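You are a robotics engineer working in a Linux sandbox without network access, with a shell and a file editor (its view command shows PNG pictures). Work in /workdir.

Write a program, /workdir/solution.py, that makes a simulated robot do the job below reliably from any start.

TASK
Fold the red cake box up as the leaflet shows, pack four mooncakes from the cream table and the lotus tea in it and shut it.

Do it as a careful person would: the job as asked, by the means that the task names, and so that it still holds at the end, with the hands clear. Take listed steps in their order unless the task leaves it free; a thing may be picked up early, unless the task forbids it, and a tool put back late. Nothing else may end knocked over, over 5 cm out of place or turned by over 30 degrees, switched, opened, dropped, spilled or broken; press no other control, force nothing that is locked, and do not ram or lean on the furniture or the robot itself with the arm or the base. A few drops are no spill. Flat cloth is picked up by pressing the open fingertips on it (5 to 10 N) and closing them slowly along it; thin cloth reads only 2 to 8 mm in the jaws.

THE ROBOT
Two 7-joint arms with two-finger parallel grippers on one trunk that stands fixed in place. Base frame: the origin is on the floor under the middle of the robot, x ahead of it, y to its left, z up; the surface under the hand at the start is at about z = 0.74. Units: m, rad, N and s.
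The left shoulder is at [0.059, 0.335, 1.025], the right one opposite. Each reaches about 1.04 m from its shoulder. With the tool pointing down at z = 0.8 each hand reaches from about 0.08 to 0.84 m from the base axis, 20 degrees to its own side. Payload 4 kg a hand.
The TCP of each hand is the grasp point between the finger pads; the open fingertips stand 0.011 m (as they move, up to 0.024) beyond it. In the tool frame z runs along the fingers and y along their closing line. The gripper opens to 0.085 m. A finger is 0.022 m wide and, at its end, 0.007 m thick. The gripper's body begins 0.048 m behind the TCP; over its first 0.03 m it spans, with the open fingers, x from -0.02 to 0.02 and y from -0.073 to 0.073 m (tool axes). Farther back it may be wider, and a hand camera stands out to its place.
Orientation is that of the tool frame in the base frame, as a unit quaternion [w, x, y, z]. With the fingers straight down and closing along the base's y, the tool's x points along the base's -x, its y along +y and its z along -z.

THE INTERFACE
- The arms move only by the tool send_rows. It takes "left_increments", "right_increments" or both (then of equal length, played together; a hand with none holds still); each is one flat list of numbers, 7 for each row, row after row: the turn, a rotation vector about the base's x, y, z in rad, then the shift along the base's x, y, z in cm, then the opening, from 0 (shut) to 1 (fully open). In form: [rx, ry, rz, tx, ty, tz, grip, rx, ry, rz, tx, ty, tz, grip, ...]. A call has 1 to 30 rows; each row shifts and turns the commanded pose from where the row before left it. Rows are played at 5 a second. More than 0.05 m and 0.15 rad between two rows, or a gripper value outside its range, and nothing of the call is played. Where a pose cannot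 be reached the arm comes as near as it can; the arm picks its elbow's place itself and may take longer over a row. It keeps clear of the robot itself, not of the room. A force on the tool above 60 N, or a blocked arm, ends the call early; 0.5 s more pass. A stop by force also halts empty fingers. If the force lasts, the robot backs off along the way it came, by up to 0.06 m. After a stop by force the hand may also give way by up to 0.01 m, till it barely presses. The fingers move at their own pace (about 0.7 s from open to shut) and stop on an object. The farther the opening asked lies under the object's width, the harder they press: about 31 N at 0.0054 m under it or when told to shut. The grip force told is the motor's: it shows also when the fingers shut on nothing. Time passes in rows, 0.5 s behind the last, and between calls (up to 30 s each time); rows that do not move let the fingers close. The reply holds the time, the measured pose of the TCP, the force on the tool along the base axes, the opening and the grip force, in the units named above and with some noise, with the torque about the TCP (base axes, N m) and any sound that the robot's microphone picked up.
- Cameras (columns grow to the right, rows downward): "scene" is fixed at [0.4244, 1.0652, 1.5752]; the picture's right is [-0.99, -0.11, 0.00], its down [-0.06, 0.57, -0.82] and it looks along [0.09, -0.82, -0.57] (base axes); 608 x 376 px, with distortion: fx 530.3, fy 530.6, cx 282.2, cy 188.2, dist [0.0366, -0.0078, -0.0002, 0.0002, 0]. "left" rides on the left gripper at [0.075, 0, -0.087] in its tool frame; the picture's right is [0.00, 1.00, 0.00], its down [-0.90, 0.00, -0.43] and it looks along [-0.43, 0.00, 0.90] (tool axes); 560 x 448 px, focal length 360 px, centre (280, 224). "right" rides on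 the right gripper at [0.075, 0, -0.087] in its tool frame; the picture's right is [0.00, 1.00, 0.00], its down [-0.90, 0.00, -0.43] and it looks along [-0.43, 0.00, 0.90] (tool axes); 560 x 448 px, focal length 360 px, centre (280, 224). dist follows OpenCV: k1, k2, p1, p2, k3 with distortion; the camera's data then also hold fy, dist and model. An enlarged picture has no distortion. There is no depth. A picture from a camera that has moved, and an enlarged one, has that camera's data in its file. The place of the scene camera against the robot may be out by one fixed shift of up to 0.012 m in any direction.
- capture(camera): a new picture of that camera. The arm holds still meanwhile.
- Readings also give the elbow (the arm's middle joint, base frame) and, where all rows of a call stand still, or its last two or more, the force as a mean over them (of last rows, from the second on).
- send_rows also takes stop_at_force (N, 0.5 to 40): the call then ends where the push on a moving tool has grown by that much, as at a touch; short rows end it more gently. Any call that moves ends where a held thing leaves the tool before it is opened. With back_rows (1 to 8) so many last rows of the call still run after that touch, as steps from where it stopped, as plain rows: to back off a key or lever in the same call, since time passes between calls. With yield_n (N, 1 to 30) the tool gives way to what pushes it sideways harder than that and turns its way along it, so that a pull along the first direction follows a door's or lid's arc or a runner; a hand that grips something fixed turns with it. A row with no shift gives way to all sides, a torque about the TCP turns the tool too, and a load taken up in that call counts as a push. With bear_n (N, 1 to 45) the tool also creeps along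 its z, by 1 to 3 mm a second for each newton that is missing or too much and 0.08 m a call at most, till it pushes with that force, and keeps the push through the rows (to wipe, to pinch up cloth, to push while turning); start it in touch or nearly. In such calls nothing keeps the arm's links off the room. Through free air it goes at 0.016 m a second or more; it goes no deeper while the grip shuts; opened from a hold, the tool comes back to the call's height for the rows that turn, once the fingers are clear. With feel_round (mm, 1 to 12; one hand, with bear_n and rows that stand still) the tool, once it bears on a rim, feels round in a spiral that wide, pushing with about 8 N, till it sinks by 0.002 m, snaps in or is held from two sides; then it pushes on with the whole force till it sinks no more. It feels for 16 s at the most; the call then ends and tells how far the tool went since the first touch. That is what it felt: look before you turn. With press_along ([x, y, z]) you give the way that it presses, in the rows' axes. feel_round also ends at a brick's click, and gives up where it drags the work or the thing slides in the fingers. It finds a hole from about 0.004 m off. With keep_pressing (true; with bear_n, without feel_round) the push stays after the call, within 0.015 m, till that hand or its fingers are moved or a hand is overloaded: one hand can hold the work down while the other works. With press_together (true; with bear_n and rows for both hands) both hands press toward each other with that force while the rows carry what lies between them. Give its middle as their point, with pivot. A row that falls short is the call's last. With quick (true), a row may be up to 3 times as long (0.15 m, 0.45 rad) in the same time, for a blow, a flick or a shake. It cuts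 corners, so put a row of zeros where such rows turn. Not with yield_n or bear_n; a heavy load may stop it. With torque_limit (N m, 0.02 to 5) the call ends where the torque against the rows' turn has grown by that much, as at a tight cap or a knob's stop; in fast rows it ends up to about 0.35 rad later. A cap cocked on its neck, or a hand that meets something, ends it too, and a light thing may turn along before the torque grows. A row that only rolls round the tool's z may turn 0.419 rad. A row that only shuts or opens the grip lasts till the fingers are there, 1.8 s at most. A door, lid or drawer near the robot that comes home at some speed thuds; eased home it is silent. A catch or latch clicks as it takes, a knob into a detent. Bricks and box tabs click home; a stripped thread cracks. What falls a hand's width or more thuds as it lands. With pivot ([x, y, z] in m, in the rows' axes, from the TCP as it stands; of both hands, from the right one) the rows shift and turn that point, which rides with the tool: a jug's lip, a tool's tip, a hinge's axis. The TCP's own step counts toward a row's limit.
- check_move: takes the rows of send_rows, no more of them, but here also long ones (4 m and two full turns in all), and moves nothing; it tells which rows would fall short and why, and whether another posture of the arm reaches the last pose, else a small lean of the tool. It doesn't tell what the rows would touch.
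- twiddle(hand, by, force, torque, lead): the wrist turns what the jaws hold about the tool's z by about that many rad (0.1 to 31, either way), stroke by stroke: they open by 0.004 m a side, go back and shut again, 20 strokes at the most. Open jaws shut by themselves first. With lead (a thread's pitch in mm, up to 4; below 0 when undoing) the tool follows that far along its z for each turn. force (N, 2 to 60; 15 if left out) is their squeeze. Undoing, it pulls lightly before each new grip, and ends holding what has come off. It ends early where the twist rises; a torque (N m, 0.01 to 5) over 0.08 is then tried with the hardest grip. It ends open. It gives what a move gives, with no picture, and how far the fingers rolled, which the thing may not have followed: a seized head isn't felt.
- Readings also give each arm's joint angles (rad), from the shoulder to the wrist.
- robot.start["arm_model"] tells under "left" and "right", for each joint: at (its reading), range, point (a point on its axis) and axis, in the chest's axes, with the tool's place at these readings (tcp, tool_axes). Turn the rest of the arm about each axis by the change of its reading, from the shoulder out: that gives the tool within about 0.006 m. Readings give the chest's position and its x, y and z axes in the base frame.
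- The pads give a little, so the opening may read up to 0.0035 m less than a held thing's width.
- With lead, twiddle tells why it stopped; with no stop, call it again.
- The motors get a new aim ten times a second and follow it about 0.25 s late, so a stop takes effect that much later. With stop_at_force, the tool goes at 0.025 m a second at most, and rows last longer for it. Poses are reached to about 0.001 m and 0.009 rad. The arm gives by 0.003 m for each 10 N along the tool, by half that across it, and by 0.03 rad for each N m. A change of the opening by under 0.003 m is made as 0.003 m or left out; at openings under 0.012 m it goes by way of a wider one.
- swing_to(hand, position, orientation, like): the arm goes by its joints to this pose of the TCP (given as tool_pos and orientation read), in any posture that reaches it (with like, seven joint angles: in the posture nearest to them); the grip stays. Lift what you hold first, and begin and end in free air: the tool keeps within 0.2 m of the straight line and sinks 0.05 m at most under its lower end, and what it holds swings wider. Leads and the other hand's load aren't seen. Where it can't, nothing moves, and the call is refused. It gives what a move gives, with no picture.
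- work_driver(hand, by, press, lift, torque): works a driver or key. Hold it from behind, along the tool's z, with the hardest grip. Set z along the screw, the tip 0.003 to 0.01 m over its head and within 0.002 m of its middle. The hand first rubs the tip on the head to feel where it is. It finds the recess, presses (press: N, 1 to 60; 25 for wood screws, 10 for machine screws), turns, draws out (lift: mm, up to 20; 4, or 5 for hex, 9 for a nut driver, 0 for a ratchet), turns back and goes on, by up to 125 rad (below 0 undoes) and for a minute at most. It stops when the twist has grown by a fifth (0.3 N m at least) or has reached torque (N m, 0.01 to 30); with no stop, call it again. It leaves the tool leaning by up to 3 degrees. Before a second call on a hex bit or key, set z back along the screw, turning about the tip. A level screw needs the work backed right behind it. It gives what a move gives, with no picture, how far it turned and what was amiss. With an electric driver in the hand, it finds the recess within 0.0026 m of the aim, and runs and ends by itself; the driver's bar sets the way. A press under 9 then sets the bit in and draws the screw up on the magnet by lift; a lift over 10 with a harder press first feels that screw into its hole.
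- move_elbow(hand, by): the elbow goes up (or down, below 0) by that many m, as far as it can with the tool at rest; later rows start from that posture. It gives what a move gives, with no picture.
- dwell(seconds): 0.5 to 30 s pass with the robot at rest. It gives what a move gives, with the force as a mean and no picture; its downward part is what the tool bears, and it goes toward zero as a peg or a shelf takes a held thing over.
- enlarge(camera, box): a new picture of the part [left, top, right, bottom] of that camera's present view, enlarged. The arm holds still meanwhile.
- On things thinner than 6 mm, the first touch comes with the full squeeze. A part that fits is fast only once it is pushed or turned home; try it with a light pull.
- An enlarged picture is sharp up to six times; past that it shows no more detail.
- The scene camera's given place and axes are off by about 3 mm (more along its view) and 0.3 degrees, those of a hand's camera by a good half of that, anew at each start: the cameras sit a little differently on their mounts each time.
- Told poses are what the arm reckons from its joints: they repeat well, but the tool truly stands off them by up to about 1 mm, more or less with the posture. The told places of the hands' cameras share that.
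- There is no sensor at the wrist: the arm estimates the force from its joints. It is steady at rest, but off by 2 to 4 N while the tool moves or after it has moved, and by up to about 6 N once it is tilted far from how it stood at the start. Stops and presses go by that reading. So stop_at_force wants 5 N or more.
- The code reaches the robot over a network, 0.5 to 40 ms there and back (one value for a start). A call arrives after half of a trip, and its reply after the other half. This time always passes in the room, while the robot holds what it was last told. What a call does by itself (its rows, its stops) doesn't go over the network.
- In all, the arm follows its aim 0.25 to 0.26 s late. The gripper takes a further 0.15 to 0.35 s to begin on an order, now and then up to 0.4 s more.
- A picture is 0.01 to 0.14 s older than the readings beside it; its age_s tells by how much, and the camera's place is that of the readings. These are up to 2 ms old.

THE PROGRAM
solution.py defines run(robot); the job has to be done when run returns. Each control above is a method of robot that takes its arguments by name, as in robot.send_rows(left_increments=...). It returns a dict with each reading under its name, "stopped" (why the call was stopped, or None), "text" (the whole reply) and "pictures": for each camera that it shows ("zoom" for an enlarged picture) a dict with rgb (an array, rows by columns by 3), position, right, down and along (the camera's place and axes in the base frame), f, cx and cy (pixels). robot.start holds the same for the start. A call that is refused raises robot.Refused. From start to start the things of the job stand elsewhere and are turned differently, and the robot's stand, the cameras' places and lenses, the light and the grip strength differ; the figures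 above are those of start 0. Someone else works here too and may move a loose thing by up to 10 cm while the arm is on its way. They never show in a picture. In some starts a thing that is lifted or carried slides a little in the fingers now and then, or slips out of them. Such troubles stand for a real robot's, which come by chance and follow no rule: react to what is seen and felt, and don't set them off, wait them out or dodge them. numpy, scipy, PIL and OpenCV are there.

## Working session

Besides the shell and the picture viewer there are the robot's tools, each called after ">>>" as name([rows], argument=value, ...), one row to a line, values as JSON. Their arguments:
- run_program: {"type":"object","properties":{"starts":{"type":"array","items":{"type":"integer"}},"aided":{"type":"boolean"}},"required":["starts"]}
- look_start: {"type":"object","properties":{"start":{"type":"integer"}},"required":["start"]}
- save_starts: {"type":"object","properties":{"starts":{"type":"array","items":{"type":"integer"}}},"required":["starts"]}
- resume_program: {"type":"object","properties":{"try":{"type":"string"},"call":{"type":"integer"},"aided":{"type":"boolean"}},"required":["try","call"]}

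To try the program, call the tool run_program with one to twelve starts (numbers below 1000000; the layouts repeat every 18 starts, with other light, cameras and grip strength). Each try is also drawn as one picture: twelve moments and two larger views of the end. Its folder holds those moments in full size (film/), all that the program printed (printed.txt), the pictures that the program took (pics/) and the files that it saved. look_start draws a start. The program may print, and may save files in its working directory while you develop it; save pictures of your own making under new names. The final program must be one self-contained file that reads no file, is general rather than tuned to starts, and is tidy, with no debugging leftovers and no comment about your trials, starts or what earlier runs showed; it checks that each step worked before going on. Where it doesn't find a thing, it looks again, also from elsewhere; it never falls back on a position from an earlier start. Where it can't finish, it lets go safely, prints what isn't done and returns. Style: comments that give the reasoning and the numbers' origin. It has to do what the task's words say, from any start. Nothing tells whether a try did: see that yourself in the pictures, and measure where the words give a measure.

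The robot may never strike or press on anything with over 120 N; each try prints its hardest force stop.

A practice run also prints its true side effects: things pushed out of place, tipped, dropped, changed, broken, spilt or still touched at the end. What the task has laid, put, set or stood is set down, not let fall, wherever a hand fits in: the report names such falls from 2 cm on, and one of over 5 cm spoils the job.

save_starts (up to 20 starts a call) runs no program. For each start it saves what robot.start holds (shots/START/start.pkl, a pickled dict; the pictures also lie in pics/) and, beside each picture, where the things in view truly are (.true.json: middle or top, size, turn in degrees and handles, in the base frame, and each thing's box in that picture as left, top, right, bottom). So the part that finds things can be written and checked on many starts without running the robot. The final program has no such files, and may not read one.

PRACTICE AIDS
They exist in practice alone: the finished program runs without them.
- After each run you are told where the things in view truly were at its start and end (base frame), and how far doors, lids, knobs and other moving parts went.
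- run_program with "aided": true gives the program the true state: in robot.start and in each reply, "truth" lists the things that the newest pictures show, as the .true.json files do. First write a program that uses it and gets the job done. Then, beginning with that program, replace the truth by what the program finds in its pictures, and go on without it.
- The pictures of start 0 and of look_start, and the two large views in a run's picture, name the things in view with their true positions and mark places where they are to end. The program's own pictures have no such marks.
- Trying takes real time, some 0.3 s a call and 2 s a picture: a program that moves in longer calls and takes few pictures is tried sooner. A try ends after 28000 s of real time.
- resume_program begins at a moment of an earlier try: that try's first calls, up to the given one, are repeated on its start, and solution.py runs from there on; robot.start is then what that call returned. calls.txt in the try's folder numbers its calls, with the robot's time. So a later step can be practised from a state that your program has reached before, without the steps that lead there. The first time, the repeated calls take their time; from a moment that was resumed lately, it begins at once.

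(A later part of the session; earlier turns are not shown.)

```bash
cd /workdir; cat src/60_fold.py src/80_shut.py
```

```text
# ------------------------------------------------------------------------------------------------
# Folding. A crease springs back: held for some seconds at an angle, it keeps 0.68 of what lay over
# 16 degrees. So each panel is bent well past its place, and further if it then falls short.

KEEPS = 0.68
HOLD = 5.0                    # s


def ray(angle):
    return vec(cos(angle), sin(angle))


def behind(angle):
    """In a crease's plane, the normal of the outer face of a panel that stands at this angle."""
    return vec(sin(angle), -cos(angle))


HINGE = vec(0, CARD / 2)


class Crease:
    """The upright plane across a crease on the table, in (u outward, z up), and a hand in it."""

    def __init__(self, arms, name, hand, yaw, through=(0, 0), lean=(0, 0)):
        self.arms, self.hand, self.yaw, self.lean = arms, hand, yaw, lean
        self.out, through = PANELS[name].out, vec(*through, 0)
        self.origin = through + self.out * ((PANELS[name].hinge - through) @ self.out)
        # The shut fingers' square corner that faces the crease. Where they lean along the crease,
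        # one of the round tips stands a little lower than their middle.
        self.inner = vec(-FINGER * np.sign(tool(yaw)[:, 0] @ self.out), 0, 0)
        self.sag = ROUND * (1 - cos(np.hypot(*lean)) + sin(np.hypot(*lean)))

    def point(self, uz):
        return self.origin + self.out * uz[0] + UP * uz[1]

    def flat(self, vector):
        return vec(vector @ self.out, vector[2])

    def corner(self, uz):
        """The pose with the inner corner of the upright, shut fingers there."""
        return pose(self.point(uz) + UP * self.sag, self.yaw, self.lean, by=self.inner)

    def corner_now(self):
        return self.flat(self.arms.tip(self.hand, self.inner) - self.origin) - (0, self.sag)

    def tips(self, uz, lean, gap):
        """With the jaws closing across the crease: the pose that has the point between the
        middles of the two round tips there, and leans outward by `lean`."""
        return pose(self.point(uz), self.yaw, self.out[:2] * lean, gap, by=(0, 0, -ROUND))

    def tips_now(self):
        half = self.arms.gap(self.hand) / 2 + ROUND
        return [self.flat(self.arms.tip(self.hand, (0, y, -ROUND)) - self.origin)
                for y in (-half, half)]

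    def move(self, *path, **options):
        self.arms.move(self.hand, *path, **options)


def bite(job, crease, edge, newtons):
    """The finger stands on the table and presses its square corner on the card's cut edge. Returns
    how far the aim lies past the edge."""
    arms, hand = job.arms, crease.hand
    free = arms.force(hand)
    aim = vec(edge - 0.55 * newtons, -2)
    crease.move(crease.corner((edge + 7, -2)), crease.corner((edge + 6, -2)), crease.corner(aim),
                step=5)
    for _ in range(5):
        push, load = crease.flat(arms.force(hand) - free)
        missing = newtons - (push - 0.4 * max(load, 0))
        if missing < 2:
            break
        aim -= min(0.7 * missing, 6), np.clip(0.4 * (3 - load), -2, 2)
        crease.move(crease.corner(aim), step=3)
    job.follow_pin()
    felt = crease.corner_now()
    print('   bite', aim, felt, vec(push, load), arms.tip(OTHER[hand]), arms.force(OTHER[hand]))
    if missing > 5 or abs(felt[0] - edge) > 9 or felt[1] > 6:
        raise Trouble("the finger did not find the card's edge")
    # The edge tells where the crease is better than the pictures did; the pad sinks in by 0.5.
    arms.frame = Frame(*arms.frame.to_base(crease.out * (felt[0] + 0.5 - edge))[:2],
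                       arms.frame.heading)
    return edge - crease.flat(arms.now(hand)[:3] - crease.origin)[0] + FINGER


def beside_edge(crease, angle, length):
    """Where the finger waits to come down beside a panel's edge."""
    return crease.corner(length * ray(angle) + (8, 30))


def stand_up(job, crease, angle, length, newtons):
    """Takes a panel that stands at `angle` to upright. The finger ends 12 under its edge."""
    def arc(past, angles):
        radii = length - np.interp(angles, (50, 90), (past, 12))
        return [crease.corner(HINGE + r * ray(a)) for r, a in zip(radii, angles)]

    past, edge = 12, length * ray(angle)
    job.arms.lower(crease.hand, crease.corner((edge[0] + 8, max(edge[1] - 12, 6))))
    if edge[1] < 8:
        # Card lies too flat for a finger to get under it, but its edge rises with the finger by
        # friction. It slips off the tip at some 20 degrees and stays a little raised; then a second
        # bite takes it well above the tip.
        past = bite(job, crease, edge[0], newtons)
        crease.move(*[crease.corner(length * ray(a) - (past, 0)) for a in range(3, 25, 3)], step=5)
        say(job, 'first', crease.hand)
        crease.move(crease.corner((length + 8, length * sin(20))), crease.corner((length + 8, 6)),
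                    step=12)
    if edge[1] < 16:
        past, angle = bite(job, crease, edge[0], newtons), 0
    crease.move(*arc(past, np.append(np.arange(angle + 6, 90, 6), 95)), step=7)
    job.follow_pin()


def bend_over(job, crease, length, over):
    """Bends an upright panel on to the angle `over`, holds it there and lets it come back."""
    radius = length - 12

    def against(angle):
        return crease.corner(HINGE + radius * ray(angle) + CARD / 2 * behind(angle))

    # The arm's give costs about 7 degrees; where the finger truly is tells the panel's angle.
    aim = over + 4
    crease.move(*map(against, np.linspace(100, aim, 8)), step=6)
    for _ in range(3):
        job.follow_pin()
        at = crease.corner_now() - HINGE
        angle = bearing(at) + np.degrees(np.arcsin(CARD / 2 / np.linalg.norm(at)))
        print('   over', over, 'aim %.0f is %.1f' % (aim, angle), at, job.arms.force(crease.hand), job.arms.frame.place)
        if abs(over - angle) > 25:
            raise Trouble("the panel did not give way")
        if angle > over - 1.5:
            break
        aim += over - angle + 1
        crease.move(against(aim), step=4)
    job.arms.wait(HOLD)
    rest = KEEPS * (over - 16) - 18
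    crease.move(*map(against, np.linspace(over - 15, rest, 6)), moved(against(rest), z=45), step=15)


def on_flat(hand, x, y):
    """Where a hand pins flat card, leaning out of the other's way."""
    return fingertip((x, y, CARD), 270 * SIDE[hand], (0, 25 * SIDE[hand]))


ON_FRONT_WALL = fingertip((0, HALF_Y - WALL_TOP / 2, WALL + CARD), 180, (0, 8))
FIRM = 36                     # N on the pin against a bite of 15; the robot stops at 60


def fold_panel(job, name, over):
    """A side wall, a wing or the flap. The working hand's camera faces the robot, so that it
    stays clear of the leaflet."""
    out, length, angle = PANELS[name].out, PANELS[name].length, job.angles[name]
    if name.endswith("side"):
        length += 1.5
        crease = Crease(job.arms, name, "left", 0, (0, 15), (0, 15))
        pin = on_flat("right", -50 * out[0], -12)
    elif name.endswith("wing"):
        crease = Crease(job.arms, name, "right", 0, (0, -242), (0, -15))
        pin = on_flat("left", -30 * out[0], -215)
    else:
        crease = Crease(job.arms, name, "right", -270)
        pin = on_flat("left", 0, -185)
    job.begin(crease.hand, beside_edge(crease, angle, length), pin, FIRM)
    stand_up(job, crease, angle, length, 15)
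    bend_over(job, crease, length, over)


def fold_ear(job, name, over):
    """An ear stands upright on its side wall, so a finger sweeps it round from behind."""
    arms, (side, end, _) = job.arms, name.split()
    sx, sy = PANELS[side + " side"].out[0], PANELS[name].out[1]
    hand, pin = ("left", on_flat("right", 0, -55)) if end == "front" else ("right", ON_FRONT_WALL)
    hinge = vec(sx * (HALF_X + 25 * cos(job.angles[side + " side"])), PANELS[name].hinge[1], 22)

    def against(angle):
        along = vec(-sx * sin(angle), sy * cos(angle), 0)
        back = vec(sx * cos(angle), sy * sin(angle), 0)
        thickness = np.abs(back) @ (13, FINGER, 0)
        return pose(hinge + 40 * along + (thickness + CARD / 2) * back, 270 * SIDE[hand])

    # Bending the side over may have splayed its ears by some 30 degrees.
    ready = moved(against(-50), z=40)
    if job.pinned:
        arms.travel({hand: ready})
    else:
        job.begin(hand, ready, pin, 22)
    arms.lower(hand, against(-50))
    arms.move(hand, *map(against, np.linspace(-35, over, 17)), step=11)
    say(job, 'ear')
    arms.wait(HOLD)
    arms.move(hand, *map(against, over - vec(15, 30, 45, 60, 75)), moved(against(over - 75), z=50),
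              step=17)


def bend(job, names, fold, over, wanted, also):
    """Folds these panels by `fold`, looks, and tries again with those that fall short of the
    angle `wanted` by more than 5 degrees. `also` names what else may have moved."""
    over, todo = dict.fromkeys(names, over), names
    for _ in range(4):
        put_in_place(job)
        for name in todo:
            if not job.attempt(fold, name, over[name]):
                break
        job.look({**dict.fromkeys(names, (-5, 125)), **also})
        todo = [name for name in names if job.angles[name] < wanted - 5]
        if not todo:
            return
        for name in todo:
            if job.angles[name] > wanted - 25:
                over[name] = min(over[name] + (wanted - job.angles[name]) / KEEPS, 172)
    raise Trouble(f"the {todo[0]} does not stay up")


def fold_sides(job):
    for side in ("near", "far"):
        ears = {f"{side} {end} ear": (-45, 10) for end in ("front", "back")}
        bend(job, [side + " side"], fold_panel, 143, 83, ears)


def fold_ears(job, end):
    bend(job, [f"{side} {end} ear" for side in ("near", "far")], fold_ear, 158, 90,
         {"near side": (60, 100), "far side": (60, 100)})


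def crease_front(job):
    """Stands the front wall up against the ears, and creases the inner wall over its top."""
    crease = Crease(job.arms, "front wall", "left", 270)
    angle = job.angles["front wall"]
    job.begin("left", beside_edge(crease, angle, 100), on_flat("right", 0, -55), FIRM)
    # The strip is 100 long and jointed: it needs less lift than a side, and could buckle.
    stand_up(job, crease, angle, 100, 12)
    say(job, 'up')

    def on_inner_wall(angle):
        """34 from its root, the aim 5 beyond its face; `angle` counts from upright."""
        root = HINGE + (-2, WALL) + WALL_TOP * ray(90 + angle)
        return crease.corner(root + 34 * ray(90 + angle) - 3.5 * behind(90 + angle))

    crease.move(*map(on_inner_wall, (15, 30, 45, 60, 75, 82)), step=6)
    say(job, 'bent')
    job.arms.wait(HOLD)
    off = on_inner_wall(50)
    crease.move(on_inner_wall(70), off, moved(off, y=25, z=8), moved(off, y=55, z=15),
                moved(off, y=85, z=15), moved(off, y=85, z=45), step=14)


PINCH = (45, 0)               # off the middle, so that the other hand finds room on the wall


def roll_front(job):
    """One open finger holds the front wall upright while the other takes the inner wall over and
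    down. Then the jaws shut on both walls, which brings the tabs over their slots."""
    arms = job.arms
    crease = Crease(arms, "front wall", "left", 180, PINCH)

    def astride(wall, inner):
        """Both tips on the card, with the front wall at `wall` and the inner wall bent by `inner`."""
        clear = ROUND + CARD / 2
        root = HINGE + WALL * ray(wall) + WALL_TOP * ray(wall + min(inner - 12, 90))
        upper = root + 37 * ray(wall + inner) + clear * behind(wall + inner)
        lower = HINGE + min(35, upper[1] - HINGE[1]) * ray(wall) + clear * behind(wall)
        lean, span = 180 - bearing(upper - lower) % 360, np.linalg.norm(upper - lower)
        if lean > 55:                              # any flatter, and the hand meets the table
            lean, span = 55, 55
        middle = upper + ray(-lean) * span / 2 - 3 * ray(90 - lean)
        return crease.tips(middle, lean, span - 2 * ROUND)

    first = astride(35, 40)
    job.begin("left", moved(first, y=25, z=75), on_flat("right", 0, -55), FIRM)
    crease.move(moved(first, y=12), step=25)
    crease.move(first, *[astride(*w) for w in ((50, 45), (70, 48), (84, 52), (85, 60), (86, 70),
                                               (87, 80), (88, 90))], step=5, degrees=4)
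    say(job, 'roll1')
    job.follow_pin()
    crease.move(*[astride(90, inner) for inner in range(100, 151, 10)], step=5, degrees=4)
    say(job, 'roll2')
    lock_front(job)


def lock_front(job):
    """The left hand pinches both walls together, and the right presses on their top till the two
    tabs click home. Let go before that, the inner wall may spring out again."""
    arms = job.arms
    crease = Crease(arms, "front wall", "left", 180, PINCH)

    def jaws(gap, u=-WALL_TOP / 2):
        return [crease.tips((u, 13.5), 0, gap)] * 3

    if not job.pinned:
        job.begin("left", moved(jaws(50, -16)[0], z=65), on_flat("right", 0, -55), FIRM)
        arms.lower("left", jaws(50, -16)[0])
    # The inner wall's edge drags over the floor. Pulling outward helps the jaws past that, and
    # they then read the two walls' 10 mm.
    for u in range(-8, 25, 4):
        job.follow_pin()
        crease.move(*jaws(0, u))
        say(job, 'push%d' % u)
        if arms.gap("left") < 11.5:
            break
    else:
        raise Trouble("the inner wall did not come up to the front wall")
    crease.move(*jaws(0))
    job.pinned = None
    # The right hand turns its narrow side to the left one, and does so well away from it.
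    aside = pose((-70, -90, 110), 0, (0, -10))
    arms.move("right", arms.eased("right"), moved(arms.eased("right"), z=20),
              pose(aside[:3], -270, (0, -10)))
    arms.travel({"right": aside})
    top = fingertip((-70, arms.tip("left")[1], WALL + CARD + 1), 0, (-16, -5))
    arms.move("right", moved(top, y=-110, z=50), moved(top, z=30))
    for newtons in (22, 33, 44):
        arms.press("right", top, newtons)
        say(job, 'seat%d' % newtons)
        if arms.clicks < 2:
            # The pinch's friction may be holding the inner wall up.
            crease.move(*jaws(13), *jaws(0))
            say(job, 'slack')
        if arms.clicks >= 2:
            break
    arms.go({"left": jaws(30) + [moved(jaws(30)[0], z=60)],
             "right": [arms.now("right")] * 3 + [arms.eased("right")]})
    arms.move("right", moved(top, z=40), moved(top, y=-110, z=50), aside)


def fold_front(job):
    """Creased, the wall springs back to about 50 degrees. It stays up only once it is rolled."""
    job.arms.clicks = 0
    for _ in range(6):
        put_in_place(job)
        wall = job.angles["front wall"]
        job.attempt(crease_front if wall < 30 else roll_front if wall < 80 else lock_front)
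        job.angles.update({"wall top": 33, "inner wall": 35})
        job.look({"front wall": (-5, 95), "near side": (70, 95), "far side": (70, 95)})
        if job.angles["front wall"] < 30:
            job.angles.update({"wall top": 0, "inner wall": 0})
            job.look({"front wall": (-5, 27)})
        elif job.angles["front wall"] >= 80:
            job.angles.update({"front wall": 90, "wall top": 90, "inner wall": 90})
            if job.arms.clicks >= 2:
                return
    raise Trouble("the inner wall's tabs did not click home")


def fold_lid_flaps(job):
    """The wings end just past upright, so that they drop inside the walls. The flap is left at 69:
    its spring against the front wall is all that holds the lid shut."""
    for name, over, wanted in (("near wing", 160, 94), ("far wing", 160, 94), ("flap", 116, 69)):
        bend(job, [name], fold_panel, over, wanted, {})


def swing_back_wall(job):
    """The right hand takes the near wing and swings lid and back wall up by it, as one plate."""
    arms, hinge = job.arms, PANELS["back wall"].hinge
    start = job.angles["back wall"]

    def on_wing(angle, gap=0, back=0):
        # The hand turns a little less than the back wall, as it would lie on the box otherwise.
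        # The lid lags by as much, which is within what its crease springs back from.
        at = hinge + turn((1, 0, 0), -angle) @ (vec(-100, -184.5, 19) - hinge)
        return pose(at, -90, (0, -38 + 0.8 * angle), gap, by=(0, 0, back))

    job.begin("right", moved(on_wing(start, 32, 38), z=30), fingertip((60, 20, CARD), 90, (0, 20)),
              27)
    arms.move("right", on_wing(start, 32, 38), on_wing(start, 32), *[on_wing(start)] * 4, step=15)
    say(job, 'grip')
    if not 1.5 < arms.gap("right") < 6:
        raise Trouble("the jaws missed the wing")
    arms.move("right", *map(on_wing, np.linspace(start, 88, 10)), step=10)
    say(job, 'top')
    arms.wait(HOLD)
    arms.move("right", *map(on_wing, (80, 70, 60, 52)), *[on_wing(52, 32)] * 3,
              on_wing(52, 32, 45), step=12)


def raise_back(job):
    """The back wall stays at some 36 degrees, high enough for fingers to get under the lid."""
    for _ in range(4):
        job.attempt(swing_back_wall)
        job.look({"back wall": (-5, 70)})
        if job.angles["back wall"] > 28:
            return
    raise Trouble("the back wall does not stay up")


# ------------------------------------------------------------------------------------------------
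# Shutting. `wall` is the back wall's angle and `lid` the lid's against the table, so that the shut
# box has 90 and 180.

def lid_point(wall, lid, along, off):
    """In the back crease's plane: so far along the lid from its root, and so far off its middle."""
    return HINGE + WALL * ray(wall) + along * ray(lid) + off * behind(lid)


def tuck_lid(job):
    """The right hand's open fingers take back wall and lid over, one finger on each. The left hand
    stops the box from sliding, and then bends the flap in behind the front wall."""
    arms = job.arms
    back = Crease(arms, "back wall", "right", -180)
    front = Crease(arms, "front wall", "left", 180)
    gap, clear = 70, ROUND + CARD / 2
    span = gap + 2 * ROUND

    def under(wall, lid, along):
        return back.tips(lid_point(wall, lid, along, clear) + ray(-69) * span / 2, 69, gap)

    def astride(wall, lid, push):
        lower = HINGE + 41 * ray(wall) + clear * behind(wall)
        root = lid_point(wall, lid, 0, clear - 2)
        ahead = (root - lower) @ ray(lid)
        upper = root + ray(lid) * (np.sqrt(ahead ** 2 + span ** 2 - np.sum((root - lower) ** 2))
                                   - ahead)
        return back.tips((upper + lower) / 2 - (push, 0), 180 - bearing(upper - lower) % 360, gap)

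    def finger(u, z):
        return front.tips((u, z), 65, 0)

    def lower_lid(aim, wanted):
        """The arm gives, so where its upper finger truly is tells the lid's angle."""
        for _ in range(3):
            at = max(back.tips_now(), key=lambda tip: tip[1]) - lid_point(90, 0, 0, 0)
            short = wanted - bearing(at) - np.degrees(np.arcsin(clear / np.linalg.norm(at)))
            print('   lid', wanted, aim, short)
            if short < 1:
                break
            aim += min(short, 6)
            back.move(astride(90, aim, 3), step=4)
        return aim

    rest = min(job.angles["back wall"], 37) - 6
    first = under(rest, rest, 150)
    arms.travel({"left": finger(45, 75), "right": moved(first, y=-70, z=110)})
    arms.go({"left": [finger(20, 43), finger(6, 43)], "right": [moved(first, y=-60), first]})
    back.move(under(38, 50, 140), under(44, 70, 125), under(50, 92, 100), step=14)
    say(job, 'under')
    back.move(*[astride(*p) for p in ((47, 115, 0), (65, 116, 0), (80, 118, 3), (90, 120, 5),
                                      (90, 135, 5), (90, 150, 4), (90, 163, 3))], step=8, degrees=4)
    say(job, 'over')
    # At 162 the flap's edge hangs 18 over the front wall.
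    aim = lower_lid(163, 162)
    front.move(finger(28, 43), finger(28, 81))
    say(job, 'left off')
    front.move(finger(2, 81), finger(-19, 81), step=6)
    say(job, 'flap')
    arms.go({"left": [finger(-14, 66)], "right": [astride(90, aim + 9, 3)]}, step=4)
    aim = lower_lid(aim + 9, 170)
    say(job, 'down'); peek(job)
    # The finger gives way only as the lid comes down, or the flap would spring out over the wall.
    arms.go({"left": [finger(-12, 61)], "right": [astride(90, aim + 4, 3)]}, step=3)
    say(job, 'down2'); peek(job)
    arms.go({"left": [finger(-2, 62)], "right": [astride(90, aim + 7, 3)]}, step=3)
    say(job, 'down3'); peek(job)
    front.move(finger(32, 71), step=10)
    back.move(astride(90, aim + 10, 3), step=4)
    lower_lid(aim + 10, 181)
    say(job, 'shut'); peek(job)
    press_lid(job)
    back.move(*[astride(90, lid, -3) for lid in (180, 176, 170)],
              moved(astride(90, 170, -3), y=-20, z=60), step=8)


def press_lid(job):
    """Once the flap is in, a fingertip on the lid's front edge brings it flush with the walls."""
    spot = pose((0, HALF_Y - 24, WALL + CARD), 180, (0, 35), by=(0, -ROUND, 0))
    job.arms.travel({"left": moved(spot, y=15, z=50)})
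    job.arms.move("left", moved(spot, z=35), moved(spot, z=-2), step=6)
    say(job, 'pressed'); peek(job)
    job.arms.wait(HOLD)
    job.arms.move("left", moved(spot, z=30), step=8)


def lid_angle(job):
    """How far the lid has come over. From above a last gap would not show, so the hands look at
    the box from both ends, low down."""
    job.angles["lid"] = 60
    job.look({"back wall": (20, 92), "lid": (0, 92)})
    if job.angles["back wall"] + job.angles["lid"] > 120:
        job.arms.travel({hand: pose((0, 200 * SIDE[hand], 200), 270 * SIDE[hand],
                                    (0, 45 * SIDE[hand])) for hand in HANDS})
        fit, frame = CardFit([job.view(hand) for hand in HANDS]), job.arms.frame
        for _ in range(3):
            for name, low in (("lid", 30), ("back wall", 60)):
                job.angles[name] = fit.angle(frame, job.angles, name, low, 92)
            frame = fit.place(frame, job.angles, 4)
        report(job, ("lid", "back wall", "flap"), 'slant')
    return job.angles["back wall"] + job.angles["lid"]


def shut(job):
    angle = 0
    for _ in range(5):
        job.attempt(tuck_lid if angle < 167 else press_lid)
        angle = lid_angle(job)
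        if angle > 177:                            # the pictures tell it to a degree or two
            return
        job.look({})
    raise Trouble("the lid does not stay shut")


# ------------------------------------------------------------------------------------------------

STEPS = [("laying the blank out", lay_out),
         ("side walls", fold_sides),
         ("front ears", lambda job: fold_ears(job, "front")),
         ("front wall", fold_front),
         ("back ears", lambda job: fold_ears(job, "back")),
         ("wings and flap", fold_lid_flaps),
         ("back wall", raise_back),
         ("packing", pack),
         ("shutting", shut)]


def run(robot):
    job = Job(robot)
    for k, (_, step) in enumerate(STEPS):
        try:
            step(job)
        except Trouble as trouble:
            print(f"Giving up, as {trouble}. Not done: {', '.join(name for name, _ in STEPS[k:])}.")
            break
    else:
        print("The box is folded, packed and shut.")
    job.attempt(Job.stand_back)
```

```bash
cd /workdir; cat src/30_sight.py; cat tools/build.py
```

```text
# ------------------------------------------------------------------------------------------------
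# Seeing. There is no depth, so things are found by drawing their known shapes into a picture and
# shifting them till they cover their own colour best.

def ramp(value, low, high):
    return np.clip((value - low) / (high - low), 0, 1)


def climb(score, start, steps, halvings):
    """Pattern search for the highest score, with steps that are halved as it closes in."""
    best, top = np.array(start, float), score(start)
    for k in range(halvings + 1):
        moves = [sign * row for row in np.diag(steps) / 2 ** k for sign in (1, -1)]
        for _ in range(12):
            before = top
            for move in moves:
                value = score(best + move)
                if value > top:
                    best, top = best + move, value
            if top == before:
                break
    return best, top


# What the shut gripper hides from its own camera, in focal lengths from the picture's centre.
OWN_HAND = np.array(both_ways([(0.065, 0.065), (0.125, 0.11), (0.145, 0.295), (0.33, 0.295),
                               (1.2, 0.88), (1.2, 1.2)]))


class View:
    """One picture of a hand's camera. `white` is the table's colour in that camera."""

    def __init__(self, picture, white=None, jaws_shut=True):
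        self.axes = np.array([picture["right"], picture["down"], picture["along"]], float)
        self.eye = np.array(picture["position"]) * 1000
        self.f, self.centre = picture["f"], vec(picture["cx"], picture["cy"]) - 0.5
        rgb = cv2.GaussianBlur(picture["rgb"].astype(np.float32), (0, 0), 0.7)
        if white is None:
            green = rgb[..., 1]
            white = np.median(rgb[green >= np.percentile(green, 60)], axis=0)
        self.white = white
        r, g, b = np.moveaxis(rgb * (white.mean() / white).astype(np.float32), -1, 0)
        self.grey = g
        # Colour ratios do not depend on the light's strength. Against a grey table the card has
        # red 0.5 and yellow 0, a cake red 0.25 and yellow 0.3, and the tea red -0.35.
        red, yellow = (r - g) / (r + g + 10), (g - b) / (g + b + 10)
        self.card = ramp(red, 0.12, 0.32) * (1 - ramp(yellow, 0.06, 0.16))
        self.colour = {"cake": ramp(red, 0.03, 0.11) * ramp(yellow, 0.08, 0.18),
                       "tea": ramp(-red, 0.07, 0.2)}
        # Glare and shade leave only a tinge, too faint to find a thing by but good to outline it.
        self.tinge = {"cake": ramp(red, 0.03, 0.07) * (1 - self.card * ramp(red, 0.28, 0.36)),
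                      "tea": ramp(-red, 0.055, 0.09)}
        # The grippers are nearly black and may hide anything, so such pixels count neither way.
        self.clear = np.float32(ramp(np.maximum(r, g), 0.18 * white.mean(), 0.3 * white.mean()))
        if jaws_shut:
            for image in (self.clear, self.card):
                cv2.fillPoly(image, [np.int32(self.centre + self.f * OWN_HAND)], 0)

    def pixels(self, points):
        p = (points - self.eye) @ self.axes.T
        return self.centre + self.f * p[..., :2] / np.maximum(p[..., 2:], 20)

    def ground(self, pixel, height):
        """The point at this height over the table that is seen at the pixel."""
        ray = np.r_[(np.asarray(pixel) - self.centre) / self.f, 1] @ self.axes
        return self.eye + ray * (TABLE + height - self.eye[2]) / min(ray[2], -0.05)

    def evidence(self, share):
        return (share - (1 - share) * self.clear).astype(np.float32)

    def paint(self, canvas, points, value):
        corners = np.round(self.pixels(points) * 16).astype(np.int32)
        cv2.fillPoly(canvas, [corners], value, cv2.LINE_8, 4)

    def draw_card(self, shape, frame):
        """Where the card should look red: the faces turned to the camera, less the cut edges that
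        point up, which are brown. These edges show an ear against the red floor behind it."""
        canvas = np.zeros(self.grey.shape, np.uint8)
        edges = []
        for name, (points, normal) in shape.items():
            points, normal = frame.to_base(points), frame.axes @ normal
            skin = normal * CARD / 2 * np.sign(normal @ (self.eye - points[0]))
            self.paint(canvas, points + skin, 1)
            if abs(normal[2]) < 0.8 and name.endswith(("side", "ear", "wing", "flap", "inner wall")):
                middle = points[:, 2].mean()
                    if min(a[2], b[2]) > middle and abs(a[2] - b[2]) < np.linalg.norm(a - b) / 2:
                        edges.append(np.array([a + skin, b + skin, b - skin, a - skin]))
        for edge in edges:
            self.paint(canvas, edge, 0)
        return canvas


def covered(evidence, canvas):
    return cv2.mean(evidence, canvas)[0] * cv2.countNonZero(canvas)


class CardFit:
    """Fits the card's place and the angles of its creases to some views."""

    def __init__(self, views):
        self.views = views
        self.evidence = [cv2.GaussianBlur(v.evidence(v.card), (0, 0), 0.8) for v in views]

    def score(self, shape, frame):
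        return sum(covered(e, v.draw_card(shape, frame)) for v, e in zip(self.views, self.evidence))

    def place(self, frame, angles, step=16):
        shape = card_shape(angles)
        # One degree moves the card's outline by about 3 mm.
        best, _ = climb(lambda p: self.score(shape, Frame(*p)), frame.place,
                        [step, step, step / 3], int(np.log2(step / 0.25)))
        return Frame(*best)

    def disagreement(self, frame, angles):
        """By how much each view sees the card beside the mean of them all."""
        shape = card_shape(angles)
        shifts = [climb(lambda d: covered(e, v.draw_card(shape, Frame(*frame.place + np.r_[d, 0]))),
                        (0, 0), (2, 2), 3)[0] for v, e in zip(self.views, self.evidence)]
        mean = np.mean(shifts, axis=0)
        return np.clip(shifts - mean, -5, 5)

    def search(self):
        """The flat blank, wherever it lies: its area's middle is 68 mm from the floor's."""
        view = max(self.views, key=lambda v: v.card.sum())
        count, _, stats, middles = cv2.connectedComponentsWithStats(np.uint8(view.card > 0.5))
        if count < 2:
            return Frame()
        middle = view.ground(middles[1 + np.argmax(stats[1:, cv2.CC_STAT_AREA])], CARD)
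        shape = card_shape({})
        guesses = [vec(*(middle + spin(a) @ vec(0, 68, 0))[:2], a) for a in range(-180, 180, 20)]
        fits = [climb(lambda p: self.score(shape, Frame(*p)), g, [40, 40, 10], 1) for g in guesses]
        return self.place(Frame(*max(fits, key=lambda fit: fit[1])[0]), {})

    def angle(self, frame, angles, name, low, high):
        def score(angle):
            return self.score(card_shape({**angles, name: angle}), frame)
        rough = max(np.arange(low, high + 1, 3), key=score)
        return float(max(rough + np.arange(-2, 2.1, 0.5), key=score))

    def quality(self, frame, angles):
        """The share of the drawn card that is red indeed, where no gripper hides it."""
        shape = card_shape(angles)
        red = told = 0
        for view in self.views:
            canvas = view.draw_card(shape, frame)
            card = np.maximum(view.card, np.maximum(*view.colour.values()))
            red += covered(card, canvas)
            told += covered(np.maximum(card, view.clear), canvas)
        return red / max(told, 5000)


def table_edge(views):
    """x of the table's front edge, or None. It runs across the robot's front, and is the farthest
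    sharp line that crosses the whole of a view."""
    xs, ys = np.arange(220.0, 520.0), np.arange(-600.0, 600.0, 4)
    grid = np.stack([*np.meshgrid(xs, ys, indexing="ij"), np.full((len(xs), len(ys)), TABLE)], -1)
    steps = []
    for view in views:
        uv = view.pixels(grid).astype(np.float32)
        free = view.clear * (1 - cv2.dilate(view.card, np.ones((9, 9))))
        grey, free = (cv2.remap(np.float32(image), uv[..., 0], uv[..., 1], cv2.INTER_LINEAR)
                      for image in (np.log(view.grey + 5), free))
        step = grey[3:] - grey[:-3]
        steps.append(np.ma.array(step, mask=np.minimum(free[3:], free[:-3]) < 0.95))
    step = np.ma.concatenate(steps, axis=1)
    strength = np.abs(np.ma.median(step, axis=1).filled(0)) * (step.count(axis=1) > 60)
    lines = np.flatnonzero(strength > 0.025)      # grain and soft shadows stay under 0.01
    if len(lines) == 0:
        return None
    first = max(lines[-1] - 4, 0)
    return xs[first + np.argmax(strength[first:lines[-1] + 1])] + 1.5


# What is packed, as measured in pictures: cakes 52 across and 27 high, the tea 50 x 40 x 28. Each
# way that a thing can lie is (length, width, height); the first is the usual one.
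POSTURES = {"cake": [(52, 52, 27), (52, 27, 52)], "tea": [(50, 40, 28), (50, 28, 40), (40, 28, 50)]}
Item = namedtuple("Item", "kind at heading size match whole")


def corners(kind, size):
    if kind == "tea":
        unit = [(x, y, z) for x in (-1, 1) for y in (-1, 1) for z in (-1, 1)]
    else:
        ring = [(cos(a), sin(a)) for a in range(0, 360, 20)]
        flat = size == POSTURES["cake"][0]
        unit = [(c, s, k) if flat else (c, k, s) for c, s in ring for k in (-1, 1)]
    return (np.array(unit) + UP) * size / 2


def fit_item(view, kind, blob, floor):
    """The place, heading and posture in which the thing's outline fits the blob best."""
    evidence = cv2.GaussianBlur(view.evidence(np.maximum(blob, 0.8 * view.tinge[kind])), (0, 0), 1)
    middle = np.argwhere(blob > 0.5).mean(axis=0)[::-1]

    def outline(points, place):
        canvas = np.zeros(blob.shape, np.uint8)
        uv = view.pixels(Frame(*place).to_base(points + UP * floor))
        cv2.fillConvexPoly(canvas, cv2.convexHull(np.int32(np.round(uv * 16))), 1, cv2.LINE_8, 4)
        return canvas

    # Of a thing that the picture's border or the gripper cuts off, the posture can't be told.
    rim = cv2.dilate(blob, np.ones((7, 7))) - blob
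    whole = blob[2:-2, 2:-2].sum() == blob.sum() and (rim * view.clear).sum() > 0.9 * rim.sum()
    fits = []
    for size in POSTURES[kind] if whole else POSTURES[kind][:1]:
        points, at = corners(kind, size), view.ground(middle, floor + size[2] / 2)[:2]

        def score(place):
            return covered(evidence, outline(points, place))
        start = max((vec(*at, a) for a in range(0, 180, 15)), key=score)
        place, top = climb(score, start, [4, 4, 8], 3)
        # An odd posture has to fit clearly better than the usual one.
        fits.append((top / blob.sum() - 0.08 * (size != POSTURES[kind][0]), place, size))
    match, place, size = max(fits, key=lambda fit: fit[0])
    return Item(kind, place[:2], place[2], size, match, whole)


def blobs(view, kind):
    """The patches of a thing's colour that are as large as it, each with where it is."""
    # Opening removes the card's thin brown edges; the hull fills print, pattern and glare.
    mask = cv2.morphologyEx(np.uint8(view.colour[kind] > 0.5), cv2.MORPH_CLOSE, np.ones((3, 3)))
    mask = cv2.morphologyEx(mask, cv2.MORPH_OPEN, np.ones((4, 4)))
    for contour in cv2.findContours(mask, cv2.RETR_EXTERNAL, cv2.CHAIN_APPROX_NONE)[0]:
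        at = view.ground(contour[:, 0].mean(axis=0), 14)
        scale = view.f / np.linalg.norm(at - view.eye)                 # px per mm
        # Beyond the hands' reach stand other tables, whose things are not ours.
        if not (250 < at[0] < 1020 and abs(at[1]) < 650):
            continue
        parts = [contour[:, 0]]
        # From above either thing covers about 2100 mm2. Cakes that touch make one larger patch,
        # whose rim is shared out among the points that lie deepest in it.
        if kind == "cake" and 3600 < cv2.contourArea(cv2.convexHull(contour)) / scale ** 2 < 16000:
            depth = cv2.distanceTransform(cv2.drawContours(0 * mask, [contour], 0, 1, -1),
                                          cv2.DIST_L2, 5)
            middles = []
            while depth.max() > 17 * scale:
                middles.append(cv2.minMaxLoc(depth)[3])
                cv2.circle(depth, middles[-1], int(44 * scale), 0, -1)
            if len(middles) > 1:
                nearest = np.linalg.norm(contour - middles, axis=2).argmin(axis=1)
                parts = [parts[0][nearest == k] for k in set(nearest)]
        for hull in map(cv2.convexHull, parts):
            if 900 < cv2.contourArea(hull) / scale ** 2 < 4200:
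                yield (cv2.fillConvexPoly(np.zeros(mask.shape, np.float32), hull, 1),
                       view.ground(hull[:, 0].mean(axis=0), 14))


def find_items(view, floor_at=lambda point: 0):
    """Cakes and tea in a view. `floor_at` tells how high over the table a thing there stands."""
    items = [fit_item(view, kind, blob, floor_at(at))
             for kind in POSTURES for blob, at in blobs(view, kind)]
    return [item for item in items if item.match > 0.4]
"""build.py main.py [run state] -> solution.py with dev hook"""
import sys,glob,os
s=''.join(open(f).read() for f in sorted(glob.glob('/workdir/src/*.py')))
if len(sys.argv)>1:
    s+=open('/workdir/dev/hook.py').read(); st=None
    if len(sys.argv)>2:
        st=[l.split(' ',1)[1] for l in open(f'/workdir/runs/{sys.argv[2]}/states.txt') if l.split()[0]==sys.argv[3]][-1]
        print('resume at call',eval(st)['n'])
    s+=f'STATE={st}\nFROM={(sys.argv[3] if st else None)!r}\nSTOP={os.environ.get("STOP")!r}\n'+open(sys.argv[1]).read()
open('/workdir/solution.py','w').write(s); compile(s,'s','exec')
```

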